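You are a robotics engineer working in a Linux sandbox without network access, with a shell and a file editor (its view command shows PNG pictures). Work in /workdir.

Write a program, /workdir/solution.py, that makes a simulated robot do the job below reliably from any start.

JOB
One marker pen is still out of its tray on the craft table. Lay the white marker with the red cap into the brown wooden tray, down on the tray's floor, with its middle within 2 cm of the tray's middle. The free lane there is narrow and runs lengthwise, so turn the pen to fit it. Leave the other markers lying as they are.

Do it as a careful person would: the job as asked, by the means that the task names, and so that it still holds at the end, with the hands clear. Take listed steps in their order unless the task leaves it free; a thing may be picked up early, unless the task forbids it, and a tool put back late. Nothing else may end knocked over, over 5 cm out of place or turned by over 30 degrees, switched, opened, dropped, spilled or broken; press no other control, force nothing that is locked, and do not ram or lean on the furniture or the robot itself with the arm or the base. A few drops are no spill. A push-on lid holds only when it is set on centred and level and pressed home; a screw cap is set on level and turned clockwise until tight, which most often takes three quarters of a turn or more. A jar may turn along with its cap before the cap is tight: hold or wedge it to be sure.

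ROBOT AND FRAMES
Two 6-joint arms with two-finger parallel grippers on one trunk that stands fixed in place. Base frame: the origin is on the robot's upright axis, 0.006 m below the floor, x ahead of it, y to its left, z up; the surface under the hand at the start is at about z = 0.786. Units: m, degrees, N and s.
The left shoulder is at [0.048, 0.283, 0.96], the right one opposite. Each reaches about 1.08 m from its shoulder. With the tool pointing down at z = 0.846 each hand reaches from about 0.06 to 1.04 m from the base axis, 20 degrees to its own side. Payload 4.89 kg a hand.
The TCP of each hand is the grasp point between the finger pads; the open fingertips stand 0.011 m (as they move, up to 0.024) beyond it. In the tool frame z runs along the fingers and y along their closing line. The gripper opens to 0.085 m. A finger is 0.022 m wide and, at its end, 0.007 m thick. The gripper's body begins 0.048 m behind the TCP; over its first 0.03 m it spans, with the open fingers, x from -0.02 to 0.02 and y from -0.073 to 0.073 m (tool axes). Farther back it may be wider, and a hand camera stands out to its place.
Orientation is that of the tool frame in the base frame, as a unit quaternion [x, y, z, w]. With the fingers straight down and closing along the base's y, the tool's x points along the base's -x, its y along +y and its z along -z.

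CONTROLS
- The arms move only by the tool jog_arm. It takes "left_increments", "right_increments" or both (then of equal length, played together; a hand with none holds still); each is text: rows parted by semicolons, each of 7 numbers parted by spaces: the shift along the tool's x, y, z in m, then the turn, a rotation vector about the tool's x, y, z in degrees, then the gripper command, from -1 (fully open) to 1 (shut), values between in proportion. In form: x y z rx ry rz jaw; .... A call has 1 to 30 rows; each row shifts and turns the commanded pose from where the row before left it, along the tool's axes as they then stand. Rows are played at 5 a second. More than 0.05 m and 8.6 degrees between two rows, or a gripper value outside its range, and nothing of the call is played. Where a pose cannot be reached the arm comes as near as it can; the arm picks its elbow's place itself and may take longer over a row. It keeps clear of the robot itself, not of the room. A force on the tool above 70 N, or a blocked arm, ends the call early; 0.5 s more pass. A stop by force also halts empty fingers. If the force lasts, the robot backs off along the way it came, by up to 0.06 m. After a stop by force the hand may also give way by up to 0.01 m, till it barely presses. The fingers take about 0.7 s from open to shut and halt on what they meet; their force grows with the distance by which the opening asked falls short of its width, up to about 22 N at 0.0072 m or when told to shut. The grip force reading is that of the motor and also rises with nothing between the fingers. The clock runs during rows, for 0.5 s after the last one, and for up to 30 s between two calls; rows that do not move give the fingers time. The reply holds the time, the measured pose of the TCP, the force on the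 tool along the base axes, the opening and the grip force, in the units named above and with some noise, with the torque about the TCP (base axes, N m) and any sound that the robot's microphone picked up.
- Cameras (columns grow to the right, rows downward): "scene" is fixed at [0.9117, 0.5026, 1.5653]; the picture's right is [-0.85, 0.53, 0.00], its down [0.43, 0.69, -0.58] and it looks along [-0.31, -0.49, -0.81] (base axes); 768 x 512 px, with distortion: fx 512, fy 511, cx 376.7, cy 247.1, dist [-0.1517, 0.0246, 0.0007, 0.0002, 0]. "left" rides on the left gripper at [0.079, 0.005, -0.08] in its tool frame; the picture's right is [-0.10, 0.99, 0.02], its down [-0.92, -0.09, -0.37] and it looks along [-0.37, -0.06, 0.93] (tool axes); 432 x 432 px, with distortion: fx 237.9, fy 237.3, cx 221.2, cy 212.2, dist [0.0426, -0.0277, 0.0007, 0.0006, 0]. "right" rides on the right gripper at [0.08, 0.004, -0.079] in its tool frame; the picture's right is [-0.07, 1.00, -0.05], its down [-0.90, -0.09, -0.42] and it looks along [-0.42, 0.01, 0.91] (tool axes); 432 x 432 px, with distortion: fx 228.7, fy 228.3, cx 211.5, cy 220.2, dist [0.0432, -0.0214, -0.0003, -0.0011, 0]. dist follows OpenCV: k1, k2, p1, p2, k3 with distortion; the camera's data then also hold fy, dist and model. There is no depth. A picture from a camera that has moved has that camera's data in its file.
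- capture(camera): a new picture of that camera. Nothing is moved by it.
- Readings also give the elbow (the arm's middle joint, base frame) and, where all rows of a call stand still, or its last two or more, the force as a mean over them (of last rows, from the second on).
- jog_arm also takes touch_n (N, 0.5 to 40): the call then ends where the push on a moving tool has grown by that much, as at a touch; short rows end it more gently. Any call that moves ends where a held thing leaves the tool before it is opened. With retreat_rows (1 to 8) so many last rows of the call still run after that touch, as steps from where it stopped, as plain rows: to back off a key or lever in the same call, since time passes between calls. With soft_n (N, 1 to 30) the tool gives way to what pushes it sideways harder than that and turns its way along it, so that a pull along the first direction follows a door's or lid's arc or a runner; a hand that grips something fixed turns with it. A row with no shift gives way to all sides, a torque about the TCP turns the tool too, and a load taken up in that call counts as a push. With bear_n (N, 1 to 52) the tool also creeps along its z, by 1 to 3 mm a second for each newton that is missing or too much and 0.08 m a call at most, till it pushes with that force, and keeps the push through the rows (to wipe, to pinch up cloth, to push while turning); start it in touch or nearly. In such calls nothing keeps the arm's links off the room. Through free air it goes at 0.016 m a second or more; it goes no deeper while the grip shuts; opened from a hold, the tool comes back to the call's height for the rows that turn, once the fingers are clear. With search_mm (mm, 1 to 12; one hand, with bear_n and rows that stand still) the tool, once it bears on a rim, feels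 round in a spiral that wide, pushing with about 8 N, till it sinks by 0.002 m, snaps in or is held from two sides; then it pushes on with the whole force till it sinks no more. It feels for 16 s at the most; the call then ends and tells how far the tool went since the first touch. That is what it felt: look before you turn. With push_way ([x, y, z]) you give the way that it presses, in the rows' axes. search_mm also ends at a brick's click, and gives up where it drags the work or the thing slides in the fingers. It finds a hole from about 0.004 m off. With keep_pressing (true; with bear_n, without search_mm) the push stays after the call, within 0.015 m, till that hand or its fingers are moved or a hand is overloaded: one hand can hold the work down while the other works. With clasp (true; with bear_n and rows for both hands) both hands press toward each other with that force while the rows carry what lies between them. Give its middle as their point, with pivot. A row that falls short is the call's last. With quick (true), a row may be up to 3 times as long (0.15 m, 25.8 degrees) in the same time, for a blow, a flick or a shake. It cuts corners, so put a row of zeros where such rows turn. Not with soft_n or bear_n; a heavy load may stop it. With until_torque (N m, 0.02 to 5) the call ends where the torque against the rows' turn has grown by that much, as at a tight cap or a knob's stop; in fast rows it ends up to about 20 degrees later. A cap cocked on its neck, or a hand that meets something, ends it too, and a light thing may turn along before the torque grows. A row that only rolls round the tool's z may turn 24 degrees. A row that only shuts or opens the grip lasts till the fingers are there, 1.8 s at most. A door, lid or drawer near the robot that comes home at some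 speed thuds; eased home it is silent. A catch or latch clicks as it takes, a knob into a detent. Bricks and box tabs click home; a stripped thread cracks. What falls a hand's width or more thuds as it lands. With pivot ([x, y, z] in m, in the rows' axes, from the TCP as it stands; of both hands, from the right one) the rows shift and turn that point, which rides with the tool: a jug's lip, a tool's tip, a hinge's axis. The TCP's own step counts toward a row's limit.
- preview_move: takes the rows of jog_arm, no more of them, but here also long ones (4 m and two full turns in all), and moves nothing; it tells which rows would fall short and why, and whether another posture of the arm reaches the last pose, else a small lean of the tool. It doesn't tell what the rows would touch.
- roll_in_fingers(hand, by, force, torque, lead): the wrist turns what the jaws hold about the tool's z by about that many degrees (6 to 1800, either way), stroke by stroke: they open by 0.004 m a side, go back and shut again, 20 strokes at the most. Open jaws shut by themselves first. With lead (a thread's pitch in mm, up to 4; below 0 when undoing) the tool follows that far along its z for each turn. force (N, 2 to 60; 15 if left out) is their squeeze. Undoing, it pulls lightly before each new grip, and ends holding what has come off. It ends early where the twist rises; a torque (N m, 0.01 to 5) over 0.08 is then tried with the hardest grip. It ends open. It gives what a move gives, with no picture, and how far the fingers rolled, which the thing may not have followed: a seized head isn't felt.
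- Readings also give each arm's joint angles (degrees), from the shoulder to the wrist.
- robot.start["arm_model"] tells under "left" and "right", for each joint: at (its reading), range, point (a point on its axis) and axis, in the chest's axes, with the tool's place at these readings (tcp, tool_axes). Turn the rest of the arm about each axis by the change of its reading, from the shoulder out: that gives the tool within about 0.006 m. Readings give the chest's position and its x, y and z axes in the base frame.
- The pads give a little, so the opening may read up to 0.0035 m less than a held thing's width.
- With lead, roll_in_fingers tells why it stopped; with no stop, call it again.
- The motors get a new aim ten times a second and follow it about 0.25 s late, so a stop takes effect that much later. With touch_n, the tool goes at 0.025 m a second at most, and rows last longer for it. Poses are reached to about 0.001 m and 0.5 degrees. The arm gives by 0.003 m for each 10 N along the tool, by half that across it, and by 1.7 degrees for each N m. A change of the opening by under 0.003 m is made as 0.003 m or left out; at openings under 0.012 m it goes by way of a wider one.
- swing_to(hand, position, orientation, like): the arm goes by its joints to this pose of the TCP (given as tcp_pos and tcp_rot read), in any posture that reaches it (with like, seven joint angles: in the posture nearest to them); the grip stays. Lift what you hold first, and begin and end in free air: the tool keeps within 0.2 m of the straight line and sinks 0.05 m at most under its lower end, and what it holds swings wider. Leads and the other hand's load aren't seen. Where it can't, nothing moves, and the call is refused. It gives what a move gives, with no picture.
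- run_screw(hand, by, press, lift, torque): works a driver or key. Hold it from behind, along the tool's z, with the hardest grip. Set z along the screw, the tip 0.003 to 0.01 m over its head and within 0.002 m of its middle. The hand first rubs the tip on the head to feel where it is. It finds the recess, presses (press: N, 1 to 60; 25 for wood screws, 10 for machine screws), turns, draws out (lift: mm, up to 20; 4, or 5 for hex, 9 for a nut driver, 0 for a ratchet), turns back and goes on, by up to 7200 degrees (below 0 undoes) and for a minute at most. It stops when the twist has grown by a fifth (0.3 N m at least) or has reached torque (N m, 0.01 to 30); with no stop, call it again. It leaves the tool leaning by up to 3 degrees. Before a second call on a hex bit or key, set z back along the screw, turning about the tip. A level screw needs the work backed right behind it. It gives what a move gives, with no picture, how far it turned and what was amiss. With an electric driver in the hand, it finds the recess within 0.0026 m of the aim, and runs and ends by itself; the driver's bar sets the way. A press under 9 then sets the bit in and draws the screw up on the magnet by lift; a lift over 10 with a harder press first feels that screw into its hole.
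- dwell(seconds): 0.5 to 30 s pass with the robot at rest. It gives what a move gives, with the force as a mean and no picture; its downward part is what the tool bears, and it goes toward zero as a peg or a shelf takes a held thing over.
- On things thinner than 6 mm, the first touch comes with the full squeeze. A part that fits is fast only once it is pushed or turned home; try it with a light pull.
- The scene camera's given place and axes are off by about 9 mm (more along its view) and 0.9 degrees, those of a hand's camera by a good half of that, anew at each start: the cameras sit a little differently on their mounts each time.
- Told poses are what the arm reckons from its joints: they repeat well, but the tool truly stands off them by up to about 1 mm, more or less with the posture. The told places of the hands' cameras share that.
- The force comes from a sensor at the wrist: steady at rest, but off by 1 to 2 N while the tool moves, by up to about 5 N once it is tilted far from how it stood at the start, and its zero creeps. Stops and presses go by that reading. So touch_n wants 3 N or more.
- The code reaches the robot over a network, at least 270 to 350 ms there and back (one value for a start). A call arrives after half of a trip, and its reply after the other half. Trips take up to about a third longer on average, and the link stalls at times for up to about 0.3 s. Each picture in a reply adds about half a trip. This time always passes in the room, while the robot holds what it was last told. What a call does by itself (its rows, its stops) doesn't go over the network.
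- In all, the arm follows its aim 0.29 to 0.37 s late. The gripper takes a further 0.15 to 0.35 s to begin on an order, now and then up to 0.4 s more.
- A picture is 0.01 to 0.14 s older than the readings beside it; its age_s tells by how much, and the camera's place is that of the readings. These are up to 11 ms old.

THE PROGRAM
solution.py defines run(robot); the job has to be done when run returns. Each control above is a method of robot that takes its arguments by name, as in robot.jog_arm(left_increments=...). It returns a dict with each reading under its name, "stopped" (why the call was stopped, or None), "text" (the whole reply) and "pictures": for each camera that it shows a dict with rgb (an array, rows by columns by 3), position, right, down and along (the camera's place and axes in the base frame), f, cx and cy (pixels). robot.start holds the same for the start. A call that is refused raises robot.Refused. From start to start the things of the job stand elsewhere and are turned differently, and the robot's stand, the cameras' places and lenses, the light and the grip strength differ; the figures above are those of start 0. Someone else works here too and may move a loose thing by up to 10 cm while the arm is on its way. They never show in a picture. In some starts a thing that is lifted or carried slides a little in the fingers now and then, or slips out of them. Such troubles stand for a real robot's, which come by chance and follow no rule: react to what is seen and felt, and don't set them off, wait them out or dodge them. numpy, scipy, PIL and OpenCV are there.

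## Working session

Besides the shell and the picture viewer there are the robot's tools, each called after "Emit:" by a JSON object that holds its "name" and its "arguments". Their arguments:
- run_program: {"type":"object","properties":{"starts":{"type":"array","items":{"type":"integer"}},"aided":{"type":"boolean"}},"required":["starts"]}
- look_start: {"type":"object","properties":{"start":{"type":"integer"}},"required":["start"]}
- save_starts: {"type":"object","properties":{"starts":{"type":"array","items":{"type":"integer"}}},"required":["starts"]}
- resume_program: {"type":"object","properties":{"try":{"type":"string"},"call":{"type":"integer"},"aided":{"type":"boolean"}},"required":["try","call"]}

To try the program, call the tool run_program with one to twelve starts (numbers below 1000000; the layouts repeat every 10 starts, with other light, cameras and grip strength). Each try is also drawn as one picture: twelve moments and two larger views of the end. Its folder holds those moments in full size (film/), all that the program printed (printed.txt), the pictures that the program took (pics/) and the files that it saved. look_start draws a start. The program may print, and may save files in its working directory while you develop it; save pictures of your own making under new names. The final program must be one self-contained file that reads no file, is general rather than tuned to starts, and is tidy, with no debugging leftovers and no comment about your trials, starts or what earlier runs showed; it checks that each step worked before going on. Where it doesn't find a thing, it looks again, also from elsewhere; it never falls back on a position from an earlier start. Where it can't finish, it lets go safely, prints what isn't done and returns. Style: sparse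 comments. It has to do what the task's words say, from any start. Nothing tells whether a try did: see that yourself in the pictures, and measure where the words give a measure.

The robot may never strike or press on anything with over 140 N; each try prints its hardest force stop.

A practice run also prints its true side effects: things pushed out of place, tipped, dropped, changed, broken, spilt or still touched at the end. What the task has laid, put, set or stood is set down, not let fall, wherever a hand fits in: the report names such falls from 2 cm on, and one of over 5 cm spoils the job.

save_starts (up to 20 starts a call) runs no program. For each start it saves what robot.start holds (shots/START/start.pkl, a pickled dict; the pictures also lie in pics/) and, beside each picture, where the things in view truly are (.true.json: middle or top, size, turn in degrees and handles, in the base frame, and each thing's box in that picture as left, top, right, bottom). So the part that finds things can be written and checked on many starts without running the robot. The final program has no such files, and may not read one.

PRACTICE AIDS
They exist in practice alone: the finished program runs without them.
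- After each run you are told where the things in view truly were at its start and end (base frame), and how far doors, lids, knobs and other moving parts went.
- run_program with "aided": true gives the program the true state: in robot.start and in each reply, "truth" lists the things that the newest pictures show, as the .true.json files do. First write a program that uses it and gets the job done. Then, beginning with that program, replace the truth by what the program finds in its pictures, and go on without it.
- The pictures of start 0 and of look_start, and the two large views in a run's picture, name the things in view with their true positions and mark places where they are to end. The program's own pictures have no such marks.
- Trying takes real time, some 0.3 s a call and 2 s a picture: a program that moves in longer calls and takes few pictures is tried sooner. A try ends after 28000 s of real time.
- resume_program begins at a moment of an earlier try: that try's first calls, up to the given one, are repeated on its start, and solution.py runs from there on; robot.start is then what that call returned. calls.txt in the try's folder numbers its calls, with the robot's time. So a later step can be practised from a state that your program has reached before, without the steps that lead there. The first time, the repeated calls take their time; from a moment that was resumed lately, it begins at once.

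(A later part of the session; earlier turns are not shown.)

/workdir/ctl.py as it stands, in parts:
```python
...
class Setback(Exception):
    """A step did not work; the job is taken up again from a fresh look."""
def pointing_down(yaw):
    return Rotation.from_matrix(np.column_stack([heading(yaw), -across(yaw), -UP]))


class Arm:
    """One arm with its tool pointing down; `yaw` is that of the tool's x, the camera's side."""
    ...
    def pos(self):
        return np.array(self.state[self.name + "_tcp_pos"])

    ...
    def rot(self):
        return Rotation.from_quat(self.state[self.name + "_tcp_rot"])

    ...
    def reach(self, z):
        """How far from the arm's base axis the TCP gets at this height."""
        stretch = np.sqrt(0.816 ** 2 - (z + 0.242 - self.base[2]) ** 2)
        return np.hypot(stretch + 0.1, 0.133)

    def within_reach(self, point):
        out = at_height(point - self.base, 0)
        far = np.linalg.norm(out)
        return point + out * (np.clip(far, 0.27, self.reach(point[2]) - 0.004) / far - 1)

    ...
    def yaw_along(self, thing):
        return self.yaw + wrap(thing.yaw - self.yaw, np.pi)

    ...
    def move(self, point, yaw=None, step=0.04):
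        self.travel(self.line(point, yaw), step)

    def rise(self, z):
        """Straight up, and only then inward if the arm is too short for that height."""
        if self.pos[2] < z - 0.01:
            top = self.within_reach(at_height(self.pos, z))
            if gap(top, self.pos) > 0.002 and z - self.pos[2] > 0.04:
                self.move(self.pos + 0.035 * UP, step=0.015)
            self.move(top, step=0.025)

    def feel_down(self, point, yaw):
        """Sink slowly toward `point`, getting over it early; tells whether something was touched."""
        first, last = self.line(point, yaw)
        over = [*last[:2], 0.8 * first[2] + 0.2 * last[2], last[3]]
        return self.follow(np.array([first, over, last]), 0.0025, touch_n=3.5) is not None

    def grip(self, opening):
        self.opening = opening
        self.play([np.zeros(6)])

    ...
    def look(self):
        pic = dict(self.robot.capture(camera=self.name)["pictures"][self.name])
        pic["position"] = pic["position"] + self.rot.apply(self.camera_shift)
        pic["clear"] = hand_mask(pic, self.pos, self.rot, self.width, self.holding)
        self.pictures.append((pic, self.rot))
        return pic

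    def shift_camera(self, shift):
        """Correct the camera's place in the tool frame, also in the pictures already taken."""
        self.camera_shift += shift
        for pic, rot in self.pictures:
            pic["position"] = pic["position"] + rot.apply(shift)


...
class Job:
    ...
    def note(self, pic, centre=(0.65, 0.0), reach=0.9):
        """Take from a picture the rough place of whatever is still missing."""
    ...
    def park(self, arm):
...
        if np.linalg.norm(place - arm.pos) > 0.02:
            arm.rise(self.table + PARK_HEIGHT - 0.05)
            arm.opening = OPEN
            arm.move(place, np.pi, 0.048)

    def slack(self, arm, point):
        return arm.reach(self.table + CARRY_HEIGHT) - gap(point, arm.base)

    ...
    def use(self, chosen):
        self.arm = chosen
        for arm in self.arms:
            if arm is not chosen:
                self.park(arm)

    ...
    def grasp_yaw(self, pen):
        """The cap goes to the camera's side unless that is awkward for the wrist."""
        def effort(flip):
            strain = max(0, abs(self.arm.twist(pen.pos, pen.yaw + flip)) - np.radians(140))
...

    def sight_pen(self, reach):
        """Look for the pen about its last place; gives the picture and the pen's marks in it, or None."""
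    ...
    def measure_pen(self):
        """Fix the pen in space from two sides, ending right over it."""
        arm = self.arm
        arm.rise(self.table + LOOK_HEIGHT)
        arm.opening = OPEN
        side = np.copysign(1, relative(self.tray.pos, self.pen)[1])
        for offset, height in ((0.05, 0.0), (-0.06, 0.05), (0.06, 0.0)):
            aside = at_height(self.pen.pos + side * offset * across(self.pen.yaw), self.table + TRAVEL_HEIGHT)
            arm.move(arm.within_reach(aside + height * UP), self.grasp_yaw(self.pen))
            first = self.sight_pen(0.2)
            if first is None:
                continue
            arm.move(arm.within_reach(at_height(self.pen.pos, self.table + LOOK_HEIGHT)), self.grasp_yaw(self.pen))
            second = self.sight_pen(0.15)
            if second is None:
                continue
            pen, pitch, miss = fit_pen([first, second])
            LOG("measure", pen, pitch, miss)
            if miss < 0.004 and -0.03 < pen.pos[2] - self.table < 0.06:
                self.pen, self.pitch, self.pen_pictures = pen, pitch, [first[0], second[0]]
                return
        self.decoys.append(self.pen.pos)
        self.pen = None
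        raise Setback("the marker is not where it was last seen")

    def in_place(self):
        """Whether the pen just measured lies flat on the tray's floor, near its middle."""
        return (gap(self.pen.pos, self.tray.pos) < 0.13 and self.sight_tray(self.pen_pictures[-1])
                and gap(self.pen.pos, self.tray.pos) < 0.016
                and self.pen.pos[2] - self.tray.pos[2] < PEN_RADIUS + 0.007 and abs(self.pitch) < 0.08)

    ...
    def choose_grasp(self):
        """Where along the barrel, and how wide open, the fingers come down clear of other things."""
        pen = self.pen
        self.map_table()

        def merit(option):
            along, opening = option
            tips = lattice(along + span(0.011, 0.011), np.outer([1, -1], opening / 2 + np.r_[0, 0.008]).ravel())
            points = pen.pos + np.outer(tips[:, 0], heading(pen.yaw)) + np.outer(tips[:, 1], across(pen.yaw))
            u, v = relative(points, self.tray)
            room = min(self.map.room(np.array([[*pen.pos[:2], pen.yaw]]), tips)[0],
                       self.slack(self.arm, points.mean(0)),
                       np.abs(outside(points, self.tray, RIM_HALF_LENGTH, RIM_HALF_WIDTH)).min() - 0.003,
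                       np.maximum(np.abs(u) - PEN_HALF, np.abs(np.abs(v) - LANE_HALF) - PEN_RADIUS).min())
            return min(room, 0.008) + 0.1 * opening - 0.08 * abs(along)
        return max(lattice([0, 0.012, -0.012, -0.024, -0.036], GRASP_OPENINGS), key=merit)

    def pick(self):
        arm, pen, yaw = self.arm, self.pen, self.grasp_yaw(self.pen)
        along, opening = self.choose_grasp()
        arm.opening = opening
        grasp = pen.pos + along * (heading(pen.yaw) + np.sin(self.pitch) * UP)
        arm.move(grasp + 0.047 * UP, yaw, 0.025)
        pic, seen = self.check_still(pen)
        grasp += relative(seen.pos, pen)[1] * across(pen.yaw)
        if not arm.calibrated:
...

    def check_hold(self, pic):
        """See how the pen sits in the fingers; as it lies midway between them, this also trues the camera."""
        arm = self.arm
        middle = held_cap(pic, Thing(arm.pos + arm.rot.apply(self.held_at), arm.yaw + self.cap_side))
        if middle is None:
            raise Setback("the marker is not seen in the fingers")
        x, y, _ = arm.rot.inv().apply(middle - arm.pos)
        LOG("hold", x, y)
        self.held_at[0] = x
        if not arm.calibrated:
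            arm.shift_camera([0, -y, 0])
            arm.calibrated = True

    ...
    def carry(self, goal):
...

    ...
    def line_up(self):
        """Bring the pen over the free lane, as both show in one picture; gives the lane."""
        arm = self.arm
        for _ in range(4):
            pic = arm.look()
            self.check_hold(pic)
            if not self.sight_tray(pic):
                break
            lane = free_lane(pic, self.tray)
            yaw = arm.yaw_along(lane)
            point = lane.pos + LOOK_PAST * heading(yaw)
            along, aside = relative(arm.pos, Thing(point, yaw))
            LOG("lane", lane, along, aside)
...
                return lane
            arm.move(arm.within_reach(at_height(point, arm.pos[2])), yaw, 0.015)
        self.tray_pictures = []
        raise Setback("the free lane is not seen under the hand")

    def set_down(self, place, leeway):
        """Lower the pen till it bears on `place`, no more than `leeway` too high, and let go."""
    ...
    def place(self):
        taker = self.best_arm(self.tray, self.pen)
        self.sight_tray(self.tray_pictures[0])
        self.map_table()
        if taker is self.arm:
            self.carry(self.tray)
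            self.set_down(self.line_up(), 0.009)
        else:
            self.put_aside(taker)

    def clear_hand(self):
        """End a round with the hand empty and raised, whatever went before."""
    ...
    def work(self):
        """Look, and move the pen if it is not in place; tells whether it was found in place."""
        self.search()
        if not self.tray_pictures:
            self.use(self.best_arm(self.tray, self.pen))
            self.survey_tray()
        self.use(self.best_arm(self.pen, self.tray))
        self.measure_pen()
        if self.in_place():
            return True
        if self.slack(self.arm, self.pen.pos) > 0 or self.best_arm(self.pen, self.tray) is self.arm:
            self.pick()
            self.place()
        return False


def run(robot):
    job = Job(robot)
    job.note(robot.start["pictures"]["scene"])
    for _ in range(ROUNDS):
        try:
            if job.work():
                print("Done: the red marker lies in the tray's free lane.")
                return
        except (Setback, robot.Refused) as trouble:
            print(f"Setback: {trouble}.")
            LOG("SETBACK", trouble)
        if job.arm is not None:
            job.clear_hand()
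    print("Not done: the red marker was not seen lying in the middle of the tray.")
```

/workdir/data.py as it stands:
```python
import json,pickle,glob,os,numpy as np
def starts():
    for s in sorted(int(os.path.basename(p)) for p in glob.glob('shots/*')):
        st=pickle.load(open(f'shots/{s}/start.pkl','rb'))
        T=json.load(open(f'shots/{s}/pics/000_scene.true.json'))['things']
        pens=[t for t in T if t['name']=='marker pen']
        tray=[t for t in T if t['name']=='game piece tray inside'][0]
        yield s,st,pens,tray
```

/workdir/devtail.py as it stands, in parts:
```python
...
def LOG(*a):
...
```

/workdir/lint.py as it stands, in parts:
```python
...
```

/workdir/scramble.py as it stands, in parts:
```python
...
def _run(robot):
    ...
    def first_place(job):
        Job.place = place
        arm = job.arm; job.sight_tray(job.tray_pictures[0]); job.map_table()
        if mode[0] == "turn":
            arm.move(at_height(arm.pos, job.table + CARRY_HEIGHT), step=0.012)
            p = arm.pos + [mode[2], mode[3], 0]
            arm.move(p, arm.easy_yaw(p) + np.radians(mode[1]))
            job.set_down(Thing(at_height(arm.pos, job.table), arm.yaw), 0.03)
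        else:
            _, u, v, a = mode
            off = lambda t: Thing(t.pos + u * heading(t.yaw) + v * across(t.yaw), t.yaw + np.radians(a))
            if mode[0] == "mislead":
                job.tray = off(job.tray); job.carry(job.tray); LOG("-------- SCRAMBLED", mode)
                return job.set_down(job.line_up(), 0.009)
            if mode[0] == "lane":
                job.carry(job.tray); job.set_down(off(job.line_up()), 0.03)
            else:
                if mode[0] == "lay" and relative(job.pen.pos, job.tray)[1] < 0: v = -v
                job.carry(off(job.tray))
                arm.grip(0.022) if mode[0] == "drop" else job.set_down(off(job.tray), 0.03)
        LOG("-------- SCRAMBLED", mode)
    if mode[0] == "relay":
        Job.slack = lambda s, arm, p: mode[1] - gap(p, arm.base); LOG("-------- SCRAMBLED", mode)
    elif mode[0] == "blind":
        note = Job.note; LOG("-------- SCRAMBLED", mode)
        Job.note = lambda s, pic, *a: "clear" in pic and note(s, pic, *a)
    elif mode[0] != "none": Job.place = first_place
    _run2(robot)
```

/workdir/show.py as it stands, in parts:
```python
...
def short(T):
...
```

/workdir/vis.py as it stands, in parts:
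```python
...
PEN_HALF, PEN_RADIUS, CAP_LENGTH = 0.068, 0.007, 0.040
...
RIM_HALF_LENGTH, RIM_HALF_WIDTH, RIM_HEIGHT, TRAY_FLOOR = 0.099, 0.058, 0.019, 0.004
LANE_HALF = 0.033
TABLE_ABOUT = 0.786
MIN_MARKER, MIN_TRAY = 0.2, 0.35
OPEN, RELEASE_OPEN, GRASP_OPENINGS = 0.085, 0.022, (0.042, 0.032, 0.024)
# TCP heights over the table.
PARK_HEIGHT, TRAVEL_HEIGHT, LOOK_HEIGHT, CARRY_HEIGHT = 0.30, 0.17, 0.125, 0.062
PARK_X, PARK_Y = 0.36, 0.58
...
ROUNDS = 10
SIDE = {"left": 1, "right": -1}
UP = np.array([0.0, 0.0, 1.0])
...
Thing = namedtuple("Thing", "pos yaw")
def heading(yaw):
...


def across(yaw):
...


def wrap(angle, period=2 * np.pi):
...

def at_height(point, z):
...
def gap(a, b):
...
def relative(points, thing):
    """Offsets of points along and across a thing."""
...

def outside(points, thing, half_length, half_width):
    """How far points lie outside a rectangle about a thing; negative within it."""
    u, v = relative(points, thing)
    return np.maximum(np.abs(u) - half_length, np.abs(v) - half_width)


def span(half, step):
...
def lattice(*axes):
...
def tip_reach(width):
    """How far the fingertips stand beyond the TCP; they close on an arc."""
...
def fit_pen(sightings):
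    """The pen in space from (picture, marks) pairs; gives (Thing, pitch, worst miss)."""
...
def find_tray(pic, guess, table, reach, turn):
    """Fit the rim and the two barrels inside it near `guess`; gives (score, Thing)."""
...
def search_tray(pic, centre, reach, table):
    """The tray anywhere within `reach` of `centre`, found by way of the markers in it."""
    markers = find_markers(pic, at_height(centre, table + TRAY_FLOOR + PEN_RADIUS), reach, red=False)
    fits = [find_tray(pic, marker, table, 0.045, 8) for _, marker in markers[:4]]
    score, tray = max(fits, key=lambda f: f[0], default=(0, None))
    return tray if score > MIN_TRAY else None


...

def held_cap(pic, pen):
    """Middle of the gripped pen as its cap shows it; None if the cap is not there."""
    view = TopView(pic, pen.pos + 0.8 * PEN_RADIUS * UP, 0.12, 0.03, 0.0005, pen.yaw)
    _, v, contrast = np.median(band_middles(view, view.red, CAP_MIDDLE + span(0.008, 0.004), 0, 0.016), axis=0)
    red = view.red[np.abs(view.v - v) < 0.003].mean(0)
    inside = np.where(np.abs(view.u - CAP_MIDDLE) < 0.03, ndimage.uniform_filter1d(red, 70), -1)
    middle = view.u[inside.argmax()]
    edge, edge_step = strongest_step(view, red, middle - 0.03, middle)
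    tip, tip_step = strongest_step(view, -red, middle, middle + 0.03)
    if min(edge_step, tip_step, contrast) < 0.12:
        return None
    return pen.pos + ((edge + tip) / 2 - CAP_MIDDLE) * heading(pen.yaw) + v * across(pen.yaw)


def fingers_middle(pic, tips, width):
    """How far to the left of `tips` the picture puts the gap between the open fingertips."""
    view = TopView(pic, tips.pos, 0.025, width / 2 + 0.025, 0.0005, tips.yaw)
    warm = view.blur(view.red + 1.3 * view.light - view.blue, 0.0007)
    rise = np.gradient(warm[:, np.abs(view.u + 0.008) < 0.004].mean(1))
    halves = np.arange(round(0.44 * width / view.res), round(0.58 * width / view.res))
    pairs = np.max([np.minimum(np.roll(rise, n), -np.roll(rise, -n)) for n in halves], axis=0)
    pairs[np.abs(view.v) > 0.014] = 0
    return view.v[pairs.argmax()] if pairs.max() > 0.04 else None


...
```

```bash
cd /workdir && cat > ed.py <<'E'
def edit(fn,pairs):
    c=open(fn).read()
    for a,b in pairs:
        if isinstance(a,tuple):
            i=c.index(a[0]); j=c.index(a[1],i); c=c[:i]+b+c[j:]
        else:
            assert c.count(a)==1,(c.count(a),a)
            c=c.replace(a,b)
    open(fn,'w').write(c)
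E
python - <<'E'
from ed import edit
edit('vis.py',[
("    fits = [find_tray(pic, marker, table, 0.045, 8) for _, marker in markers[:4]]\n",
 "    fits = [find_tray(pic, marker, z, 0.045, 8) for _, marker in markers[:3] for z in table + span(0.018, 0.018)]\n"),
('''def held_cap(pic, pen):
    """Middle of the gripped pen as its cap shows it; None if the cap is not there."""''','''def pen_by_cap(pic, pen):
    """Middle of a pen between the fingers, as its cap shows it; None if the cap is not there."""'''),
])
edit('ctl.py',[
(("    def pick(self):","    def check_hold"),'''    def approach(self):
        """Stop just over the pen and see that it still lies there; gives the point to grasp."""
        arm, pen = self.arm, self.pen
        along, arm.opening = self.choose_grasp()
        offset = along * (heading(pen.yaw) + np.sin(self.pitch) * UP)
        arm.move(pen.pos + offset + 0.047 * UP, self.grasp_yaw(pen), 0.025)
        sighting = self.sight_pen(0.12)
        if sighting is not None:
            self.pen = fit_pen([sighting])[0]
        if sighting is None or not close_to(self.pen.pos, pen) or abs(wrap(self.pen.yaw - pen.yaw)) > 0.12:
            raise Setback("the marker is no longer where it was measured")
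        if not arm.calibrated:
            tips = Thing(arm.pos - tip_reach(arm.width) * UP, arm.yaw)
            offset -= fingers_middle(sighting[0], tips, arm.width) * across(arm.yaw)
        LOG("approach", along, arm.opening, offset, self.pen)
        return self.pen.pos + offset

    def pick(self):
        grasp = self.approach()
        arm, pen, opening = self.arm, self.pen, self.arm.opening
        # The first touch beside the pen gives the table's height, and with it the camera's.
        gauging = not arm.calibrated and outside(grasp, self.tray, RIM_HALF_LENGTH, RIM_HALF_WIDTH) > 0
        lowest = grasp + (tip_reach(opening) - PEN_RADIUS - (0.03 if gauging else 0.004)) * UP
        touched = arm.feel_down(lowest, arm.yaw_along(pen))
        ground = arm.pos[2] - tip_reach(opening)
        if touched:
            arm.move(at_height(arm.pos, ground + tip_reach(2 * PEN_RADIUS) + 0.0012))
        middle = pen_by_cap(arm.look(), pen)
        LOG("touch", touched, ground, middle is not None and np.array(relative(middle, pen)))
        if middle is None or not close_to(middle, pen):
            raise Setback("the marker does not lie between the fingers")
        arm.grip(0)
        if not arm.holding:
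            arm.grip(opening)
            raise Setback("the fingers did not close on the marker")
        if gauging and touched:
            error = ground + PEN_RADIUS - pen.pos[2]
            self.table, self.pen = ground, Thing(pen.pos + error * UP, pen.yaw)
            arm.shift_camera([0, 0, -error])
        self.cap_side = wrap(pen.yaw - arm.yaw_along(pen))
        self.held_at = arm.rot.inv().apply(self.pen.pos - arm.pos) * [1, 0, 1]
        self.check_hold(arm.look())

'''),
("held_cap(","pen_by_cap("),
("-0.03 < pen.pos[2] - self.table < 0.06","-0.04 < pen.pos[2] - self.table < 0.07"),
("gap(self.pen.pos, self.tray.pos) < 0.016","gap(self.pen.pos, self.tray.pos) < 0.015"),
('''            along, aside = relative(arm.pos, Thing(point, yaw))
            LOG("lane", lane, along, aside)
            if abs(aside) < 0.004 and abs(along) < 0.012 and abs(wrap(yaw - arm.yaw)) < 0.05:
''','''            LOG("lane", lane, np.array(relative(arm.pos, Thing(point, yaw))))
            if close_to(arm.pos, Thing(point, yaw)) and abs(wrap(yaw - arm.yaw)) < 0.05:
'''),
])
edit('vis.py',[("def outside(points","""def close_to(point, thing):
    along, aside = relative(point, thing)
    return abs(along) < 0.015 and abs(aside) < 0.005


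def outside(points"""),
("if pairs.max() > 0.04 else None","if pairs.max() > 0.04 else 0.0"),
('''puts the gap between the open fingertips."""''','''puts the gap between the open fingertips; 0 if unclear."""''')])
E
cat vis.py ctl.py devtail.py > solution.py; python lint.py solution.py; OMP_NUM_THREADS=1 python t7.py | awk -F'] ' '{print $1}' | tr '\n' ' '; cat t2.py | head -30
```

```text
undefined set()
unused {'__getattr__'}
unknown attrs {'png'}
long [893]
_start0 [9, 5, 7, 9, 4, 3, 4 start10 [5, 4, 4, 3, 3, 5, 4 start11 [7, 8, 6, 7, 7, 14, 12 start12 [7, 6, 6, 7, 7, 6, 9 start13 [5, 3, 4, 5, 4, 1, 3 start15 [9, 9, 5, 4, 6, 6, 6 start17 [6, 3, 4, 6, 3, 4, 6 start19 [11, 8, 11, 12, 8, 3, 4 start44 [8, 4, 5, 4, 4, 5, 8 start57 [7, 8, 4, 5, 6, 3, 6 start21 [7, 6, 6, 6, 6, 6, 18 start23 [9, 3, 6, 4, 3, 8, 9 start25 [14, 10, 9, 8, 8, 5, 8 start26 [7, 8, 7, 7, 7, 8, 6 start27 [3, 6, 3, 3, 7, 6, 34 start28 [11, 14, 10, 11, 12, 9, 9 start29 [4, 3, 3, 8, 5, 11, 13 start33 [15, 10, 8, 9, 9, 9, 11 start34 [8, 2, 6, 2, 1, 5, 11 start35 [24, 9, 4, 5, 10, 5, 10 start36 [6, 7, 6, 7, 6, 7, 6 start37 [6, 7, 8, 7, 8, 8, 9 start38 [7, 1, 3, 3, 1, 5, 8 start39 [17, 11, 4, 6, 8, 2, 3 from data import *
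from vis import *
import time,sys
tp=[];fp=[];tilt=[];T=[];F=[]
for s,st,pens,tray in starts():
    for h in('left','right'):
        p=st['pictures'][h];R=Rotation.from_quat(st[h+'_tcp_rot']).inv()
        tilt.append([*R.apply(p['position']-st[h+'_tcp_pos']),*R.apply(p['along'])[:2],p['f'],p['cy']])
    pic=st['pictures']['scene'];t=time.time()
    f=find_markers(pic,np.array([.6,0,.789]),.8)
    good=[a for a,m in f if gap(m.pos,pens[0]['centre'])<.07]
    bad=[(round(a,2),m.pos.round(2)) for a,m in f if gap(m.pos,pens[0]['centre'])>=.07]
    tp.append((round(good[0],2) if good else 0,s));fp.append((bad[0][0] if bad else 0,s))
    g=find_markers(pic,np.array([.6,0,.793]),.8,False);t1=time.time()-t
    ok=[];no=[]
    for a,m in g[:4]:
        sh,tr=find_tray(pic,m,.782,.045,4)
        (ok if gap(tr.pos,tray['top'])<.07 else no).append((round(float(min(sh)),2),s,round(a,2),np.round(sh,2).tolist(),round(float(np.degrees(wrap(tr.yaw-np.radians(tray['yaw']+90),np.pi))),1)))
    T.append(max(ok) if ok else (0,s));F+=no
print('time',t1,time.time()-t)
print('red true',sorted(tp)[:14]);print('red false',sorted(fp)[-8:])
print('tray true',*sorted(T)[:12],sep='\n');print('tray false',*sorted(F)[-4:],sep='\n')
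print(np.min(tilt,0).round(3),np.max(tilt,0).round(3))
```

```bash
cd /workdir && python - <<'E'
from ed import edit
c=open('ctl.py').read()
c=c[:c.index("def run(robot):")]+'''def run(robot):
    job = Job(robot)
    job.note(robot.start["pictures"]["scene"])
    done = False
    for _ in range(ROUNDS):
        try:
            done = job.work()
        except (Setback, robot.Refused) as trouble:
            print(f"Setback: {trouble}.")
            LOG("SETBACK", trouble)
        if done:
            break
        if job.arm is not None:
            job.clear_hand()
    with suppress(Setback, robot.Refused):
        for arm in job.arms:
            arm.rise(job.table + CLEAR_HEIGHT)
    if done:
        print("Done: the red marker lies in the tray's free lane.")
    else:
        print("Not done: the red marker was not seen lying on the tray's floor near its middle.")
'''
open('ctl.py','w').write(c)
edit('ctl.py',[("arm.rise(self.table + PARK_HEIGHT - 0.05)","arm.rise(self.table + CLEAR_HEIGHT)")])
edit('vis.py',[("PARK_HEIGHT, TRAVEL_HEIGHT, LOOK_HEIGHT, CARRY_HEIGHT = 0.30, 0.17, 0.125, 0.062","PARK_HEIGHT, CLEAR_HEIGHT, TRAVEL_HEIGHT, LOOK_HEIGHT, CARRY_HEIGHT = 0.30, 0.25, 0.17, 0.125, 0.062"),
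("TABLE_ABOUT = 0.786\n","TABLE_ABOUT = 0.786  # a first guess only; the height is then felt\n")])
E
cat > build.sh <<'E'
cat vis.py ctl.py | grep -v '^ *LOG(' > solution.py && python lint.py solution.py
E
sh build.sh; wc -l solution.py
cat > t9.py <<'E'
from data import *
from solution import *
from multiprocessing import Pool
import time
class R: pass
def one(a):
    s,st,pens,tray=a; r=R(); r.start=st; j=Job(r); t=time.time(); j.note(st['pictures']['scene'])
    red=[p for p in pens if gap(p['centre'],tray['top'])>0.06]
    return s,(None if j.pen is None else round(gap(j.pen.pos,red[0]['centre']),3) if red else 9),(None if j.tray is None else round(gap(j.tray.pos,tray['top']),3)),round(time.time()-t,1)
if __name__=='__main__':
    with Pool(8) as P: X=P.map(one,list(starts()))
    print(len(X),'time',max(x[3] for x in X),[x[:3] for x in X if None in x or max(x[1:3])>0.06])
E
```

```text
undefined set()
unused set()
unknown attrs set()
long []
881 solution.py
```

Emit:
{"name": "save_starts", "arguments": {"starts": [80,81,82,83,84,85,86,87,88,89,90,91,92,93,94,95,96,97,98,99]}}

```text
shots/80: start.pkl, pics/000_scene.true.json, pics/000_right.true.json, pics/000_left.true.json
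shots/81: start.pkl, pics/000_scene.true.json, pics/000_right.true.json, pics/000_left.true.json
shots/82: start.pkl, pics/000_scene.true.json, pics/000_right.true.json, pics/000_left.true.json
shots/83: start.pkl, pics/000_scene.true.json, pics/000_right.true.json, pics/000_left.true.json
shots/84: start.pkl, pics/000_scene.true.json, pics/000_right.true.json, pics/000_left.true.json
shots/85: start.pkl, pics/000_scene.true.json, pics/000_right.true.json, pics/000_left.true.json
shots/86: start.pkl, pics/000_scene.true.json, pics/000_right.true.json, pics/000_left.true.json
shots/87: start.pkl, pics/000_scene.true.json, pics/000_right.true.json, pics/000_left.true.json
shots/88: start.pkl, pics/000_scene.true.json, pics/000_right.true.json, pics/000_left.true.json
shots/89: start.pkl, pics/000_scene.true.json, pics/000_right.true.json, pics/000_left.true.json
shots/90: start.pkl, pics/000_scene.true.json, pics/000_right.true.json, pics/000_left.true.json
shots/91: start.pkl, pics/000_scene.true.json, pics/000_right.true.json, pics/000_left.true.json
shots/92: start.pkl, pics/000_scene.true.json, pics/000_right.true.json, pics/000_left.true.json
shots/93: start.pkl, pics/000_scene.true.json, pics/000_right.true.json, pics/000_left.true.json
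shots/94: start.pkl, pics/000_scene.true.json, pics/000_right.true.json, pics/000_left.true.json
shots/95: start.pkl, pics/000_scene.true.json, pics/000_right.true.json, pics/000_left.true.json
shots/96: start.pkl, pics/000_scene.true.json, pics/000_right.true.json, pics/000_left.true.json
shots/97: start.pkl, pics/000_scene.true.json, pics/000_right.true.json, pics/000_left.true.json
shots/98: start.pkl, pics/000_scene.true.json, pics/000_right.true.json, pics/000_left.true.json
shots/99: start.pkl, pics/000_scene.true.json, pics/000_right.true.json, pics/000_left.true.json
```

```bash
cd /workdir && OMP_NUM_THREADS=1 python t9.py; nproc
```

```text
100 time 8.0 [(44, None, 0.016), (54, None, 0.031), (57, 0.057, 0.063), (65, 0.021, 0.07), (69, None, 0.004)]
2
```

```bash
cd /workdir && sed -n '1,27p' solution.py; sed -n '/^class Job/,/def survey_tray/p' solution.py; grep -n "#" solution.py | cut -c1-130 | tail -12; grep -nE "LOG|truth|open\(|pickle|imwrite" solution.py
```

```text
"""Lay the red-capped marker into the free lane of the wooden tray."""
from collections import namedtuple
from contextlib import suppress

import cv2
import numpy as np
from scipy import ndimage
from scipy.optimize import least_squares
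from scipy.spatial.transform import Rotation

PEN_HALF, PEN_RADIUS, CAP_LENGTH = 0.068, 0.007, 0.040
CAP_MIDDLE = PEN_HALF - CAP_LENGTH / 2
RIM_HALF_LENGTH, RIM_HALF_WIDTH, RIM_HEIGHT, TRAY_FLOOR = 0.099, 0.058, 0.019, 0.004
LANE_HALF = 0.033
TABLE_ABOUT = 0.786  # a first guess only; the height is then felt
MIN_MARKER, MIN_TRAY = 0.2, 0.35
OPEN, RELEASE_OPEN, GRASP_OPENINGS = 0.085, 0.022, (0.042, 0.032, 0.024)
# TCP heights over the table.
PARK_HEIGHT, CLEAR_HEIGHT, TRAVEL_HEIGHT, LOOK_HEIGHT, CARRY_HEIGHT = 0.30, 0.25, 0.17, 0.125, 0.062
PARK_X, PARK_Y = 0.36, 0.58
# From this far past the tray's middle, the hand's camera has the tray's end in view.
LOOK_PAST = 0.006
ROUNDS = 10
SIDE = {"left": 1, "right": -1}
UP = np.array([0.0, 0.0, 1.0])

# A pen's yaw points to its cap, the tray's along its length.
class Job:
    def __init__(self, robot):
        self.robot = robot
        self.arms = [Arm(robot, name) for name in SIDE]
        self.arm = None
        self.table = TABLE_ABOUT
        self.pen = self.tray = self.map = None
        self.decoys = []
        self.tray_pictures, self.pen_pictures = [], []
        self.pitch = self.cap_side = 0.0
        self.held_at = np.zeros(3)

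    def note(self, pic, centre=(0.65, 0.0), reach=0.9):
        """Take from a picture the rough place of whatever is still missing."""
        if self.pen is None:
            found = find_markers(pic, at_height(centre, self.table + PEN_RADIUS), reach)
            self.pen = next((pen for score, pen in found if score > 0.27 and self.worth_a_look(pen)), None)
        if self.tray is None:
            self.tray = search_tray(pic, centre, reach, self.table)
        return self.pen is not None and self.tray is not None

    def worth_a_look(self, pen):
        return (pen.pos[0] > 0.2 and any(self.slack(arm, pen.pos) > -0.14 for arm in self.arms)
                and sum(gap(pen.pos, decoy) < 0.03 for decoy in self.decoys) < 2)

    def scene(self):
        return self.robot.capture(camera="scene")["pictures"]["scene"]

    def search(self):
        if (self.pen is not None and self.tray is not None) or self.note(self.scene()):
            return
        for arm in self.arms:
            self.park(arm)
            if self.note(self.scene()):
                return
        for arm in reversed(self.arms):
            posts = [(PARK_X, arm.side * y) for y in (PARK_Y, PARK_Y / 2, 0.0)] + [arm.home]
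            for post in posts:
                arm.move(arm.within_reach(at_height(post, self.table + PARK_HEIGHT)), np.pi)
                if self.note(arm.look(), arm.pos + [0.15, 0, 0], 0.4) or self.note(self.scene()):
                    return
            self.park(arm)
        raise Setback(f"the {'marker' if self.pen is None else 'tray'} is nowhere to be seen")

    def park(self, arm):
        place = np.array([PARK_X, arm.side * PARK_Y, self.table + PARK_HEIGHT])
        if np.linalg.norm(place - arm.pos) > 0.02:
            arm.rise(self.table + CLEAR_HEIGHT)
            arm.opening = OPEN
            arm.move(place, np.pi, 0.048)

    def slack(self, arm, point):
        return arm.reach(self.table + CARRY_HEIGHT) - gap(point, arm.base)

    def best_arm(self, first, second):
        """The arm that reaches `first` and, if it can be, `second`; the one in use is preferred."""
        def merit(arm):
            a, b = self.slack(arm, first.pos), self.slack(arm, second.pos)
            return min(a, 0), min(b, 0), arm is self.arm, min(a, b)
        return max(self.arms, key=merit)

    def use(self, chosen):
        self.arm = chosen
        for arm in self.arms:
            if arm is not chosen:
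                self.park(arm)

    def survey_tray(self):
15:TABLE_ABOUT = 0.786  # a first guess only; the height is then felt
18:# TCP heights over the table.
21:# From this far past the tray's middle, the hand's camera has the tray's end in view.
27:# A pen's yaw points to its cap, the tray's along its length.
76:# ---------------------------------------------------------------- seeing
244:            # Seen at a slant, the outline of an end lies beyond the end of the axis.
376:# ---------------------------------------------------------------- moving
522:# ---------------------------------------------------------------- the job
694:        # The first touch beside the pen gives the table's height, and with it the camera's.
753:                    # A tight beginning is no fault as long as the way leads out of it.
838:            # Set down or slipped out, the pen is about under the hand.
```

```bash
cd /workdir && (cat vis.py ctl.py | grep -v '^ *LOG('; cat <<'E'


def run(robot):
    out = []
    for name in SIDE:
        arm = Arm(robot, name)
        for d in (0.18, 0.21, 0.24):
            for ang in (0, -35):
                for yaw in (180, 100, -100):
                    p = at_height(arm.base + d * heading(arm.side * np.radians(ang)), 0.96)
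                    r = pointing_down(np.radians(yaw))
                    rows = [[*arm.rot.inv().apply(p - arm.pos), *(arm.rot.inv() * r).as_rotvec(degrees=True), -1], [0, 0, .05, 0, 0, 0, -1], [0, 0, .1, 0, 0, 0, 0]]
                    t = robot.preview_move(**{name + "_increments": ";".join(" ".join(f"{v:.4f}" for v in row) for row in rows)})["text"]
                    out.append(f"{name} {d} {ang} {yaw}: {t!r}")
    open("preview.txt", "w").write("\n".join(out))
E
) > solution.py; python lint.py solution.py | head -1
```

```text
undefined set()
```

Emit:
{"name": "run_program", "arguments": {"starts": [2], "aided": true}}

```text
start 2: the program ran to its end; ended at 13 s after 36 calls; force stops 0; side effects: none; picture: runs/012_start2/film.png
truly, at the start (base frame, m): marker pen middle [0.767, -0.666, 0.796], turned 156.0 degrees; game piece tray inside top [0.736, -0.375, 0.793], turned -149.0 degrees; marker pen middle [0.708, -0.392, 0.8], turned 121.0 degrees; marker pen middle [0.764, -0.358, 0.8], turned 121.0 degrees; plywood door sign middle [0.659, 0.191, 0.795], turned -84.0 degrees
truly, at the end (base frame, m): marker pen middle [0.767, -0.666, 0.796], turned 156.0 degrees; game piece tray inside top [0.736, -0.375, 0.793], turned -149.0 degrees; marker pen middle [0.708, -0.392, 0.8], turned 121.0 degrees; marker pen middle [0.764, -0.358, 0.8], turned 121.0 degrees; plywood door sign middle [0.659, 0.191, 0.795], turned -84.0 degrees
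```

```bash
cd /workdir && python - <<'E'
import re,collections
G=collections.defaultdict(list)
for l in open('runs/012_start2/preview.txt'):
    k,t=l.strip().split(': ',1); G[re.sub(r'[-\d.]{3,}','N',t)[:170]].append(k.replace('left ','L').replace('right ','R'))
for t,k in G.items(): print(t,'\n   ',', '.join(k))
E
```

```text
"left hand would fall short: row 1, 2, 3 (row 1: the arm would meet the robot's body; short by N m and N degrees; no clear posture reaches the last pose from here; it doe 
    L0.18 0 180, L0.18 0 100, L0.18 0 -100, L0.18 -35 100, L0.18 -35 -100
"left hand would fall short: row 2, 3 (row 2: the arm would meet the robot's body; short by N m and N degrees; no clear posture reaches the last pose from here; it does w 
    L0.18 -35 180, L0.21 -35 180
"left hand would fall short: row 3 (row 3: the arm would meet the robot's body; short by N m and N degrees; another posture of the arm reaches the last pose)" 
    L0.21 0 180, L0.21 0 100, L0.21 0 -100
"left hand would fall short: row 2, 3 (row 2: the arm would meet the robot's body; short by N m and N degrees; another posture of the arm reaches the last pose)" 
    L0.21 -35 100, L0.21 -35 -100
"left hand would fall short: row 3 (row 3: the arm would meet the robot's body; short by N m and N degrees; no clear posture reaches the last pose from here; it does with 
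    L0.24 0 180, L0.24 0 100, L0.24 0 -100, L0.24 -35 180, L0.24 -35 100, L0.24 -35 -100
"right hand would fall short: row 1, 2, 3 (row 1: the arm would meet the robot's body; short by N m and N degrees; no clear posture reaches the last pose from here; it do 
    R0.18 0 180, R0.18 0 100, R0.18 0 -100, R0.18 -35 100, R0.18 -35 -100
"right hand would fall short: row 2, 3 (row 2: the arm would meet the robot's body; short by N m and N degrees; no clear posture reaches the last pose from here; it does  
    R0.18 -35 180, R0.21 -35 180
"right hand would fall short: row 3 (row 3: the arm would meet the robot's body; short by N m and N degrees; another posture of the arm reaches the last pose)" 
    R0.21 0 180, R0.21 0 100, R0.21 0 -100
"right hand would fall short: row 2, 3 (row 2: the arm would meet the robot's body; short by N m and N degrees; another posture of the arm reaches the last pose)" 
    R0.21 -35 100, R0.21 -35 -100
"right hand would fall short: row 3 (row 3: the arm would meet the robot's body; short by N m and N degrees; no clear posture reaches the last pose from here; it does wit 
    R0.24 0 180, R0.24 0 100, R0.24 0 -100, R0.24 -35 180, R0.24 -35 100, R0.24 -35 -100
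```

```bash
cd /workdir && grep -E "^right 0.2[14] (0|-35) (180|100)" runs/012_start2/preview.txt | sed -E 's/right hand would fall short: //; s/the arm would meet the robot.s body; //; s/no clear posture reaches the last pose from here; //' | cut -c1-200; python - <<'E'
import pickle
st=pickle.load(open('shots/4/start.pkl','rb')); print(st['arm_model']['right']['point'],st['arm_model']['right']['at'])
E
```

```text
right 0.21 0 180: "row 3 (row 3: short by 0.051 m and 0.0 degrees; another posture of the arm reaches the last pose)"
right 0.21 0 100: "row 3 (row 3: short by 0.051 m and 0.0 degrees; another posture of the arm reaches the last pose)"
right 0.21 -35 180: "row 2, 3 (row 2: short by 0.011 m and 0.0 degrees; it does with the tool turned by [-11.0, 11.0, 0.0] degrees about the base axes)"
right 0.21 -35 100: "row 2, 3 (row 2: short by 0.029 m and 0.0 degrees; another posture of the arm reaches the last pose)"
right 0.24 0 180: "row 3 (row 3: short by 0.025 m and 0.0 degrees; it does with the tool turned by [-11.0, 11.0, 0.0] degrees about the base axes)"
right 0.24 0 100: "row 3 (row 3: short by 0.025 m and 0.0 degrees; it does with the tool turned by [-3.0, 15.0, 0.0] degrees about the base axes)"
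right 0.24 -35 180: "row 3 (row 3: short by 0.025 m and 0.0 degrees; it does with the tool turned by [-15.0, 0.0, 0.0] degrees about the base axes)"
right 0.24 -35 100: "row 3 (row 3: short by 0.025 m and 0.0 degrees; it does with the tool turned by [-3.0, 15.0, 0.0] degrees about the base axes)"
[[0.06, -0.42, 0.0], [0.0269, -0.286, 0.0], [0.0269, -0.286, 0.0], [0.0976, -0.4035, 0.4231], [0.4688, -0.3119, 0.3368], [0.4384, -0.1886, 0.3368], [0.5354, -0.1646, 0.2367]] [13.87, 5.46, 0.0, 97.25, 102.64, 90.01, 13.86]
```

```bash
cd /workdir && python - <<'E'
from ed import edit
edit('vis.py',[("# TCP heights over","GRASP_OFFSETS = (0.0, 0.012, -0.012, -0.024, -0.036)\nNEAREST_REACH = 0.28\n# TCP heights over")])
edit('ctl.py',[
("np.clip(far, 0.27, ","np.clip(far, NEAREST_REACH, "),
("pen.pos[0] > 0.2 and","pen.pos[0] > 0.15 and"),
("lattice([0, 0.012, -0.012, -0.024, -0.036], GRASP_OPENINGS)","lattice(GRASP_OFFSETS, GRASP_OPENINGS)"),
(("    def slack(self, arm, point):","    def use(self"),'''    def slack(self, arm, point):
        """Positive where the arm can work at a point: neither too far from its base nor too near."""
        far = gap(point, arm.base)
        return min(arm.reach(self.table + CARRY_HEIGHT) - far, 10 * (far - NEAREST_REACH))

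    def pen_slack(self, arm):
        return max(self.slack(arm, self.pen.pos + along * heading(self.pen.yaw)) for along in GRASP_OFFSETS)

    def tray_slack(self, arm):
        return self.slack(arm, self.tray.pos)

    def best_arm(self, to_pick):
        """The arm that reaches the pen (or else the tray) and, if it can be, both; the one in use is preferred."""
        def merit(arm):
            pen, tray = self.pen_slack(arm), self.tray_slack(arm)
            first, second = (pen, tray) if to_pick else (tray, pen)
            return min(first, 0), min(second, 0), arm is self.arm, min(pen, tray)
        return max(self.arms, key=merit)

'''),
("taker = self.best_arm(self.tray, self.pen)","taker = self.best_arm(to_pick=False)"),
("self.use(self.best_arm(self.tray, self.pen))","self.use(self.best_arm(to_pick=False))"),
("self.use(self.best_arm(self.pen, self.tray))","self.use(self.best_arm(to_pick=True))"),
("if self.slack(self.arm, self.pen.pos) > 0 or self.best_arm(self.pen, self.tray) is self.arm:","if self.pen_slack(self.arm) > 0 or self.best_arm(to_pick=True) is self.arm:"),
])
edit('scramble.py',[
('''        if mode[0] == "turn":''','''        if mode[0] == "near":
            Job.best_arm = best
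            spot = Thing(np.array([mode[1], mode[2], job.table]), job.pen.yaw); job.carry(spot); job.set_down(spot, 0.03)
            LOG("-------- SCRAMBLED", mode); job.clear_hand(); job.park(arm); job.arm = None
            return
        elif mode[0] == "turn":'''),
('''    if mode[0] == "relay":''','''    best = Job.best_arm
    if mode[0] == "near": Job.best_arm = lambda s, to_pick: s.arms[0]
    if mode[0] == "relay":'''),
])
E
(cat vis.py ctl.py devtail.py scramble.py; echo 'MODES={4:("near",0.30,-0.38),1:("near",0.32,-0.36)}') > solution.py; python lint.py solution.py
```

```text
undefined set()
unused {'__getattr__'}
unknown attrs {'png'}
long [911, 939, 947]
```

Emit:
{"name": "run_program", "arguments": {"starts": [64,61], "aided": true}}

```text
start 64: the program ran to its end; ended at 94 s after 54 calls; force stops 0; side effects: none; picture: runs/013_start64/film.png
truly, at the start (base frame, m): marker pen middle [0.38, -0.146, 0.796], turned 144.0 degrees; game piece tray inside top [0.358, 0.158, 0.793], turned 33.0 degrees; marker pen middle [0.385, 0.176, 0.8], turned -57.0 degrees; marker pen middle [0.33, 0.14, 0.8], turned -57.0 degrees; label maker q key middle [0.579, -0.33, 0.828], slid to -0.0 (shut 0.0, open 0.003); label maker power switch middle [0.626, -0.336, 0.831], slid to 0.0 (shut 0.0, open 0.014); label maker a key middle [0.558, -0.339, 0.828], slid to -0.0 (shut 0.0, open 0.003); label maker w key middle [0.579, -0.348, 0.828], slid to -0.0 (shut 0.0, open 0.003); label maker z key middle [0.537, -0.347, 0.828], slid to -0.0 (shut 0.0, open 0.003); label maker s key middle [0.558, -0.357, 0.828], slid to -0.0 (shut 0.0, open 0.003); label maker e key middle [0.578, -0.366, 0.828], slid to -0.0 (shut 0.0, open 0.003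); label maker x key middle [0.536, -0.365, 0.828], slid to -0.0 (shut 0.0, open 0.003); label maker d key middle [0.557, -0.375, 0.828], slid to -0.0 (shut 0.0, open 0.003); label maker r key middle [0.578, -0.384, 0.828], slid to -0.0 (shut 0.0, open 0.003); paint dauber middle [0.546, -0.179, 0.832], turned 70.0 degrees; label maker c key middle [0.536, -0.383, 0.828], slid to -0.0 (shut 0.0, open 0.003)
truly, at the end (base frame, m): marker pen middle [0.358, 0.158, 0.8], turned 123.0 degrees; game piece tray inside top [0.358, 0.158, 0.793], turned 33.0 degrees; marker pen middle [0.385, 0.176, 0.8], turned -57.0 degrees; marker pen middle [0.33, 0.14, 0.8], turned -57.0 degrees; game piece tray middle [0.358, 0.158, 0.799], turned 33.0 degrees; ticket in a laminating pouch middle [0.537, 0.16, 0.79], turned 180.0 degrees; yarn ball middle [0.52, -0.67, 0.825], turned 25.0 degrees; label maker print button middle [0.512, -0.46, 0.828], slid to -0.0 (shut 0.0, open 0.003); label maker m key middle [0.536, -0.455, 0.828], slid to -0.0 (shut 0.0, open 0.003); label maker l key middle [0.557, -0.483, 0.828], slid to -0.0 (shut 0.0, open 0.003); badge blank with its print middle [0.548, 0.292, 0.792], turned 121.0 degrees; label maker n key middle [0.536, -0.437, 0.828], slid to -0.0 (shut 0.0, open 0.003); label maker k key middle [0.557, -0.465, 0.828], slid to -0.0 (shut 0.0, open 0.003); label maker p key middle [0.578, -0.492, 0.828], slid to -0.0 (shut 0.0, open 0.003); label maker j key middle [0.557, -0.447, 0.828], slid to -0.0 (shut 0.0, open 0.003); label maker b key middle [0.536, -0.419, 0.828], slid to -0.0 (shut 0.0, open 0.003)
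truly, parts that move: label maker q key slides from 0 (shut) to 3 (open) mm: -0 at the start, -0 to -0 on the way, -0 at the end; label maker power switch slides from 0 (shut) to 14 (open) mm: 0 at the start, 0 to 0 on the way, 0 at the end; label maker a key slides from 0 (shut) to 3 (open) mm: -0 at the start, -0 to -0 on the way, -0 at the end; label maker w key slides from 0 (shut) to 3 (open) mm: -0 at the start, -0 to -0 on the way, -0 at the end; label maker z key slides from 0 (shut) to 3 (open) mm: -0 at the start, -0 to -0 on the way, -0 at the end; label maker s key slides from 0 (shut) to 3 (open) mm: -0 at the start, -0 to -0 on the way, -0 at the end; label maker e key slides from 0 (shut) to 3 (open) mm: -0 at the start, -0 to -0 on the way, -0 at the end; label maker x key slides from 0 (shut) to 3 (open) mm: -0 at the start, -0 to -0 on the way, -0 at the end
Setback: the left hand did not get to its place.
Setback: the marker is no longer where it was measured.
Done: the red marker lies in the tray's free lane.

start 61: the program ran to its end; ended at 91 s after 48 calls; force stops 0; side effects: none; picture: runs/013_start61/film.png
truly, at the start (base frame, m): marker pen middle [0.312, -0.092, 0.78], turned 148.0 degrees; game piece tray inside top [0.355, 0.065, 0.777], turned 98.0 degrees; marker pen middle [0.35, 0.097, 0.784], turned 8.0 degrees; marker pen middle [0.359, 0.032, 0.784], turned 8.0 degrees; label maker power switch middle [0.575, -0.285, 0.815], slid to 0.0 (shut 0.0, open 0.014); label maker q key middle [0.533, -0.305, 0.812], slid to -0.0 (shut 0.0, open 0.003); label maker w key middle [0.542, -0.32, 0.812], slid to -0.0 (shut 0.0, open 0.003); label maker e key middle [0.552, -0.336, 0.812], slid to -0.0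 (shut 0.0, open 0.003); label maker a key middle [0.52, -0.324, 0.812], slid to -0.0 (shut 0.0, open 0.003); label maker r key middle [0.562, -0.351, 0.812], slid to -0.0 (shut 0.0, open 0.003); label maker s key middle [0.53, -0.339, 0.812], slid to -0.0 (shut 0.0, open 0.003); label maker d key middle [0.539, -0.355, 0.812], slid to -0.0 (shut 0.0, open 0.003); label maker t key middle [0.572, -0.366, 0.812], slid to -0.0 (shut 0.0, open 0.003); label maker z key middle [0.507, -0.343, 0.812], slid to -0.0 (shut 0.0, open 0.003); label maker f key middle [0.549, -0.37, 0.812], slid to -0.0 (shut 0.0, open 0.003); label maker x key middle [0.517, -0.358, 0.812], slid to -0.0 (shut 0.0, open 0.003)
truly, at the end (base frame, m): marker pen middle [0.343, 0.063, 0.784], turned -172.0 degrees; game piece tray inside top [0.355, 0.065, 0.777], turned 98.0 degrees; marker pen middle [0.35, 0.097, 0.784], turned 8.0 degrees; marker pen middle [0.359, 0.032, 0.784], turned 8.0 degrees; game piece tray middle [0.355, 0.065, 0.783], turned 98.0 degrees; dish of pink paint middle [0.537, -0.018, 0.786], turned 93.0 degrees; ticket in a laminating pouch middle [0.523, 0.186, 0.774], turned -174.0 degrees; yarn ball middle [0.564, -0.638, 0.809], turned 28.0 degrees; paint dauber middle [0.525, -0.141, 0.816], turned 37.0 degrees; label maker print button middle [0.548, -0.451, 0.812], slid to -0.0 (shut 0.0, open 0.003); gift card middle [0.4, -0.765, 0.774], turned -90.0 degrees; label maker clear button middle [0.505, -0.384, 0.812], slid to -0.0 (shut 0.0, open 0.003); label maker m key middle [0.565, -0.434, 0.812], slid to -0.0 (shut 0.0, open 0.003); label maker n key middle [0.556, -0.419, 0.812], slid to -0.0 (shut 0.0, open 0.003); label maker b key middle [0.546, -0.404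, 0.812], slid to -0.0 (shut 0.0, open 0.003); label maker v key middle [0.536, -0.389, 0.812], slid to -0.0 (shut 0.0, open 0.003)
truly, parts that move: label maker power switch slides from 0 (shut) to 14 (open) mm: 0 at the start, 0 to 0 on the way, 0 at the end; label maker q key slides from 0 (shut) to 3 (open) mm: -0 at the start, -0 to -0 on the way, -0 at the end; label maker w key slides from 0 (shut) to 3 (open) mm: -0 at the start, -0 to -0 on the way, -0 at the end; label maker e key slides from 0 (shut) to 3 (open) mm: -0 at the start, -0 to -0 on the way, -0 at the end; label maker a key slides from 0 (shut) to 3 (open) mm: -0 at the start, -0 to -0 on the way, -0 at the end; label maker r key slides from 0 (shut) to 3 (open) mm: -0 at the start, -0 to -0 on the way, -0 at the end; label maker s key slides from 0 (shut) to 3 (open) mm: -0 at the start, -0 to -0 on the way, -0 at the end; label maker d key slides from 0 (shut) to 3 (open) mm: -0 at the start, -0 to -0 on the way, -0 at the end
Setback: the left hand did not get to its place.
Done: the red marker lies in the tray's free lane.
```

```bash
cd /workdir && for s in 64 61; do python show.py ljt runs/013_start$s | grep -B1 -A2 "did not get" | cut -c1-130; done; python show.py lt runs/013_start61 | tail -12 | sed 's/ tray \[.*//; s/  */ /g'; python - <<'E'
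import pickle
L=pickle.load(open('runs/013_start64/log.pkl','rb'))
for i,(n,k,o) in enumerate(L):
    if n=='log' and 'did not get' in k: print(L[i-1][2]['stopped'], L[i-1][2]['text'][:260])
E
```

```text
23 27.6 l [0.314, -0.3262, 0.8511] w 0.0128 Fz 0.8  
     SETBACK the left hand did not get to its place
     aside [ 0.3803 -0.1491  0.7895] 143.7 0.0070
26 29.1 l [0.3143, -0.3259, 0.8511] w 0.0128 Fz 0.5  
24 32.1 l [0.3231, -0.3307, 0.8359] w 0.0129 Fz -0.3  
     SETBACK the left hand did not get to its place
     aside [ 0.3181 -0.1064  0.7732] 148.2 0.0212
27 33.6 l [0.3231, -0.3305, 0.836] w 0.0129 Fz 0.0  
 49 65.5 pen [0.318, -0.106, 0.781] y148 t0
 hold 0.0012 -0.0000
 tray 0.7446 [0.3559 0.0655 0.7772] 9.0
 carry 0.0551 41.1582
 55 71.4 pen [0.347, 0.064, 0.817] y-171 t0
 hold 0.0010 -0.0000
 tray 0.7830 [0.3439 0.0645 0.7772] 6.5
 lane [0.3439 0.0642 0.7772] 7.9 [-0.0114 0. ]
 down True [ 0.0008 -0.0003 0.0002]
 66 85.0 pen [0.343, 0.063, 0.784] y-172 t0
 measure [0.344 0.0644 0.7876] -172.1 0.0087 0.0002
 tray 0.7619 [0.3559 0.0665 0.7772] 8.0
None t: 27.6
left_tcp_pos: [0.314, -0.3262, 0.8511]
left_tcp_rot: [0.309, 0.951, 0.0, 0.002]
left_wrist_force: [-0.3, 0.6, 0.8]
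left_wrist_torque: [-0.09, -0.04, -0.01]
left_width: 0.0128
left_grasp_force: 42.6
left_joint angles: [61.5, 47.9, 0.0, 65.0, 113.0, 90.2
```

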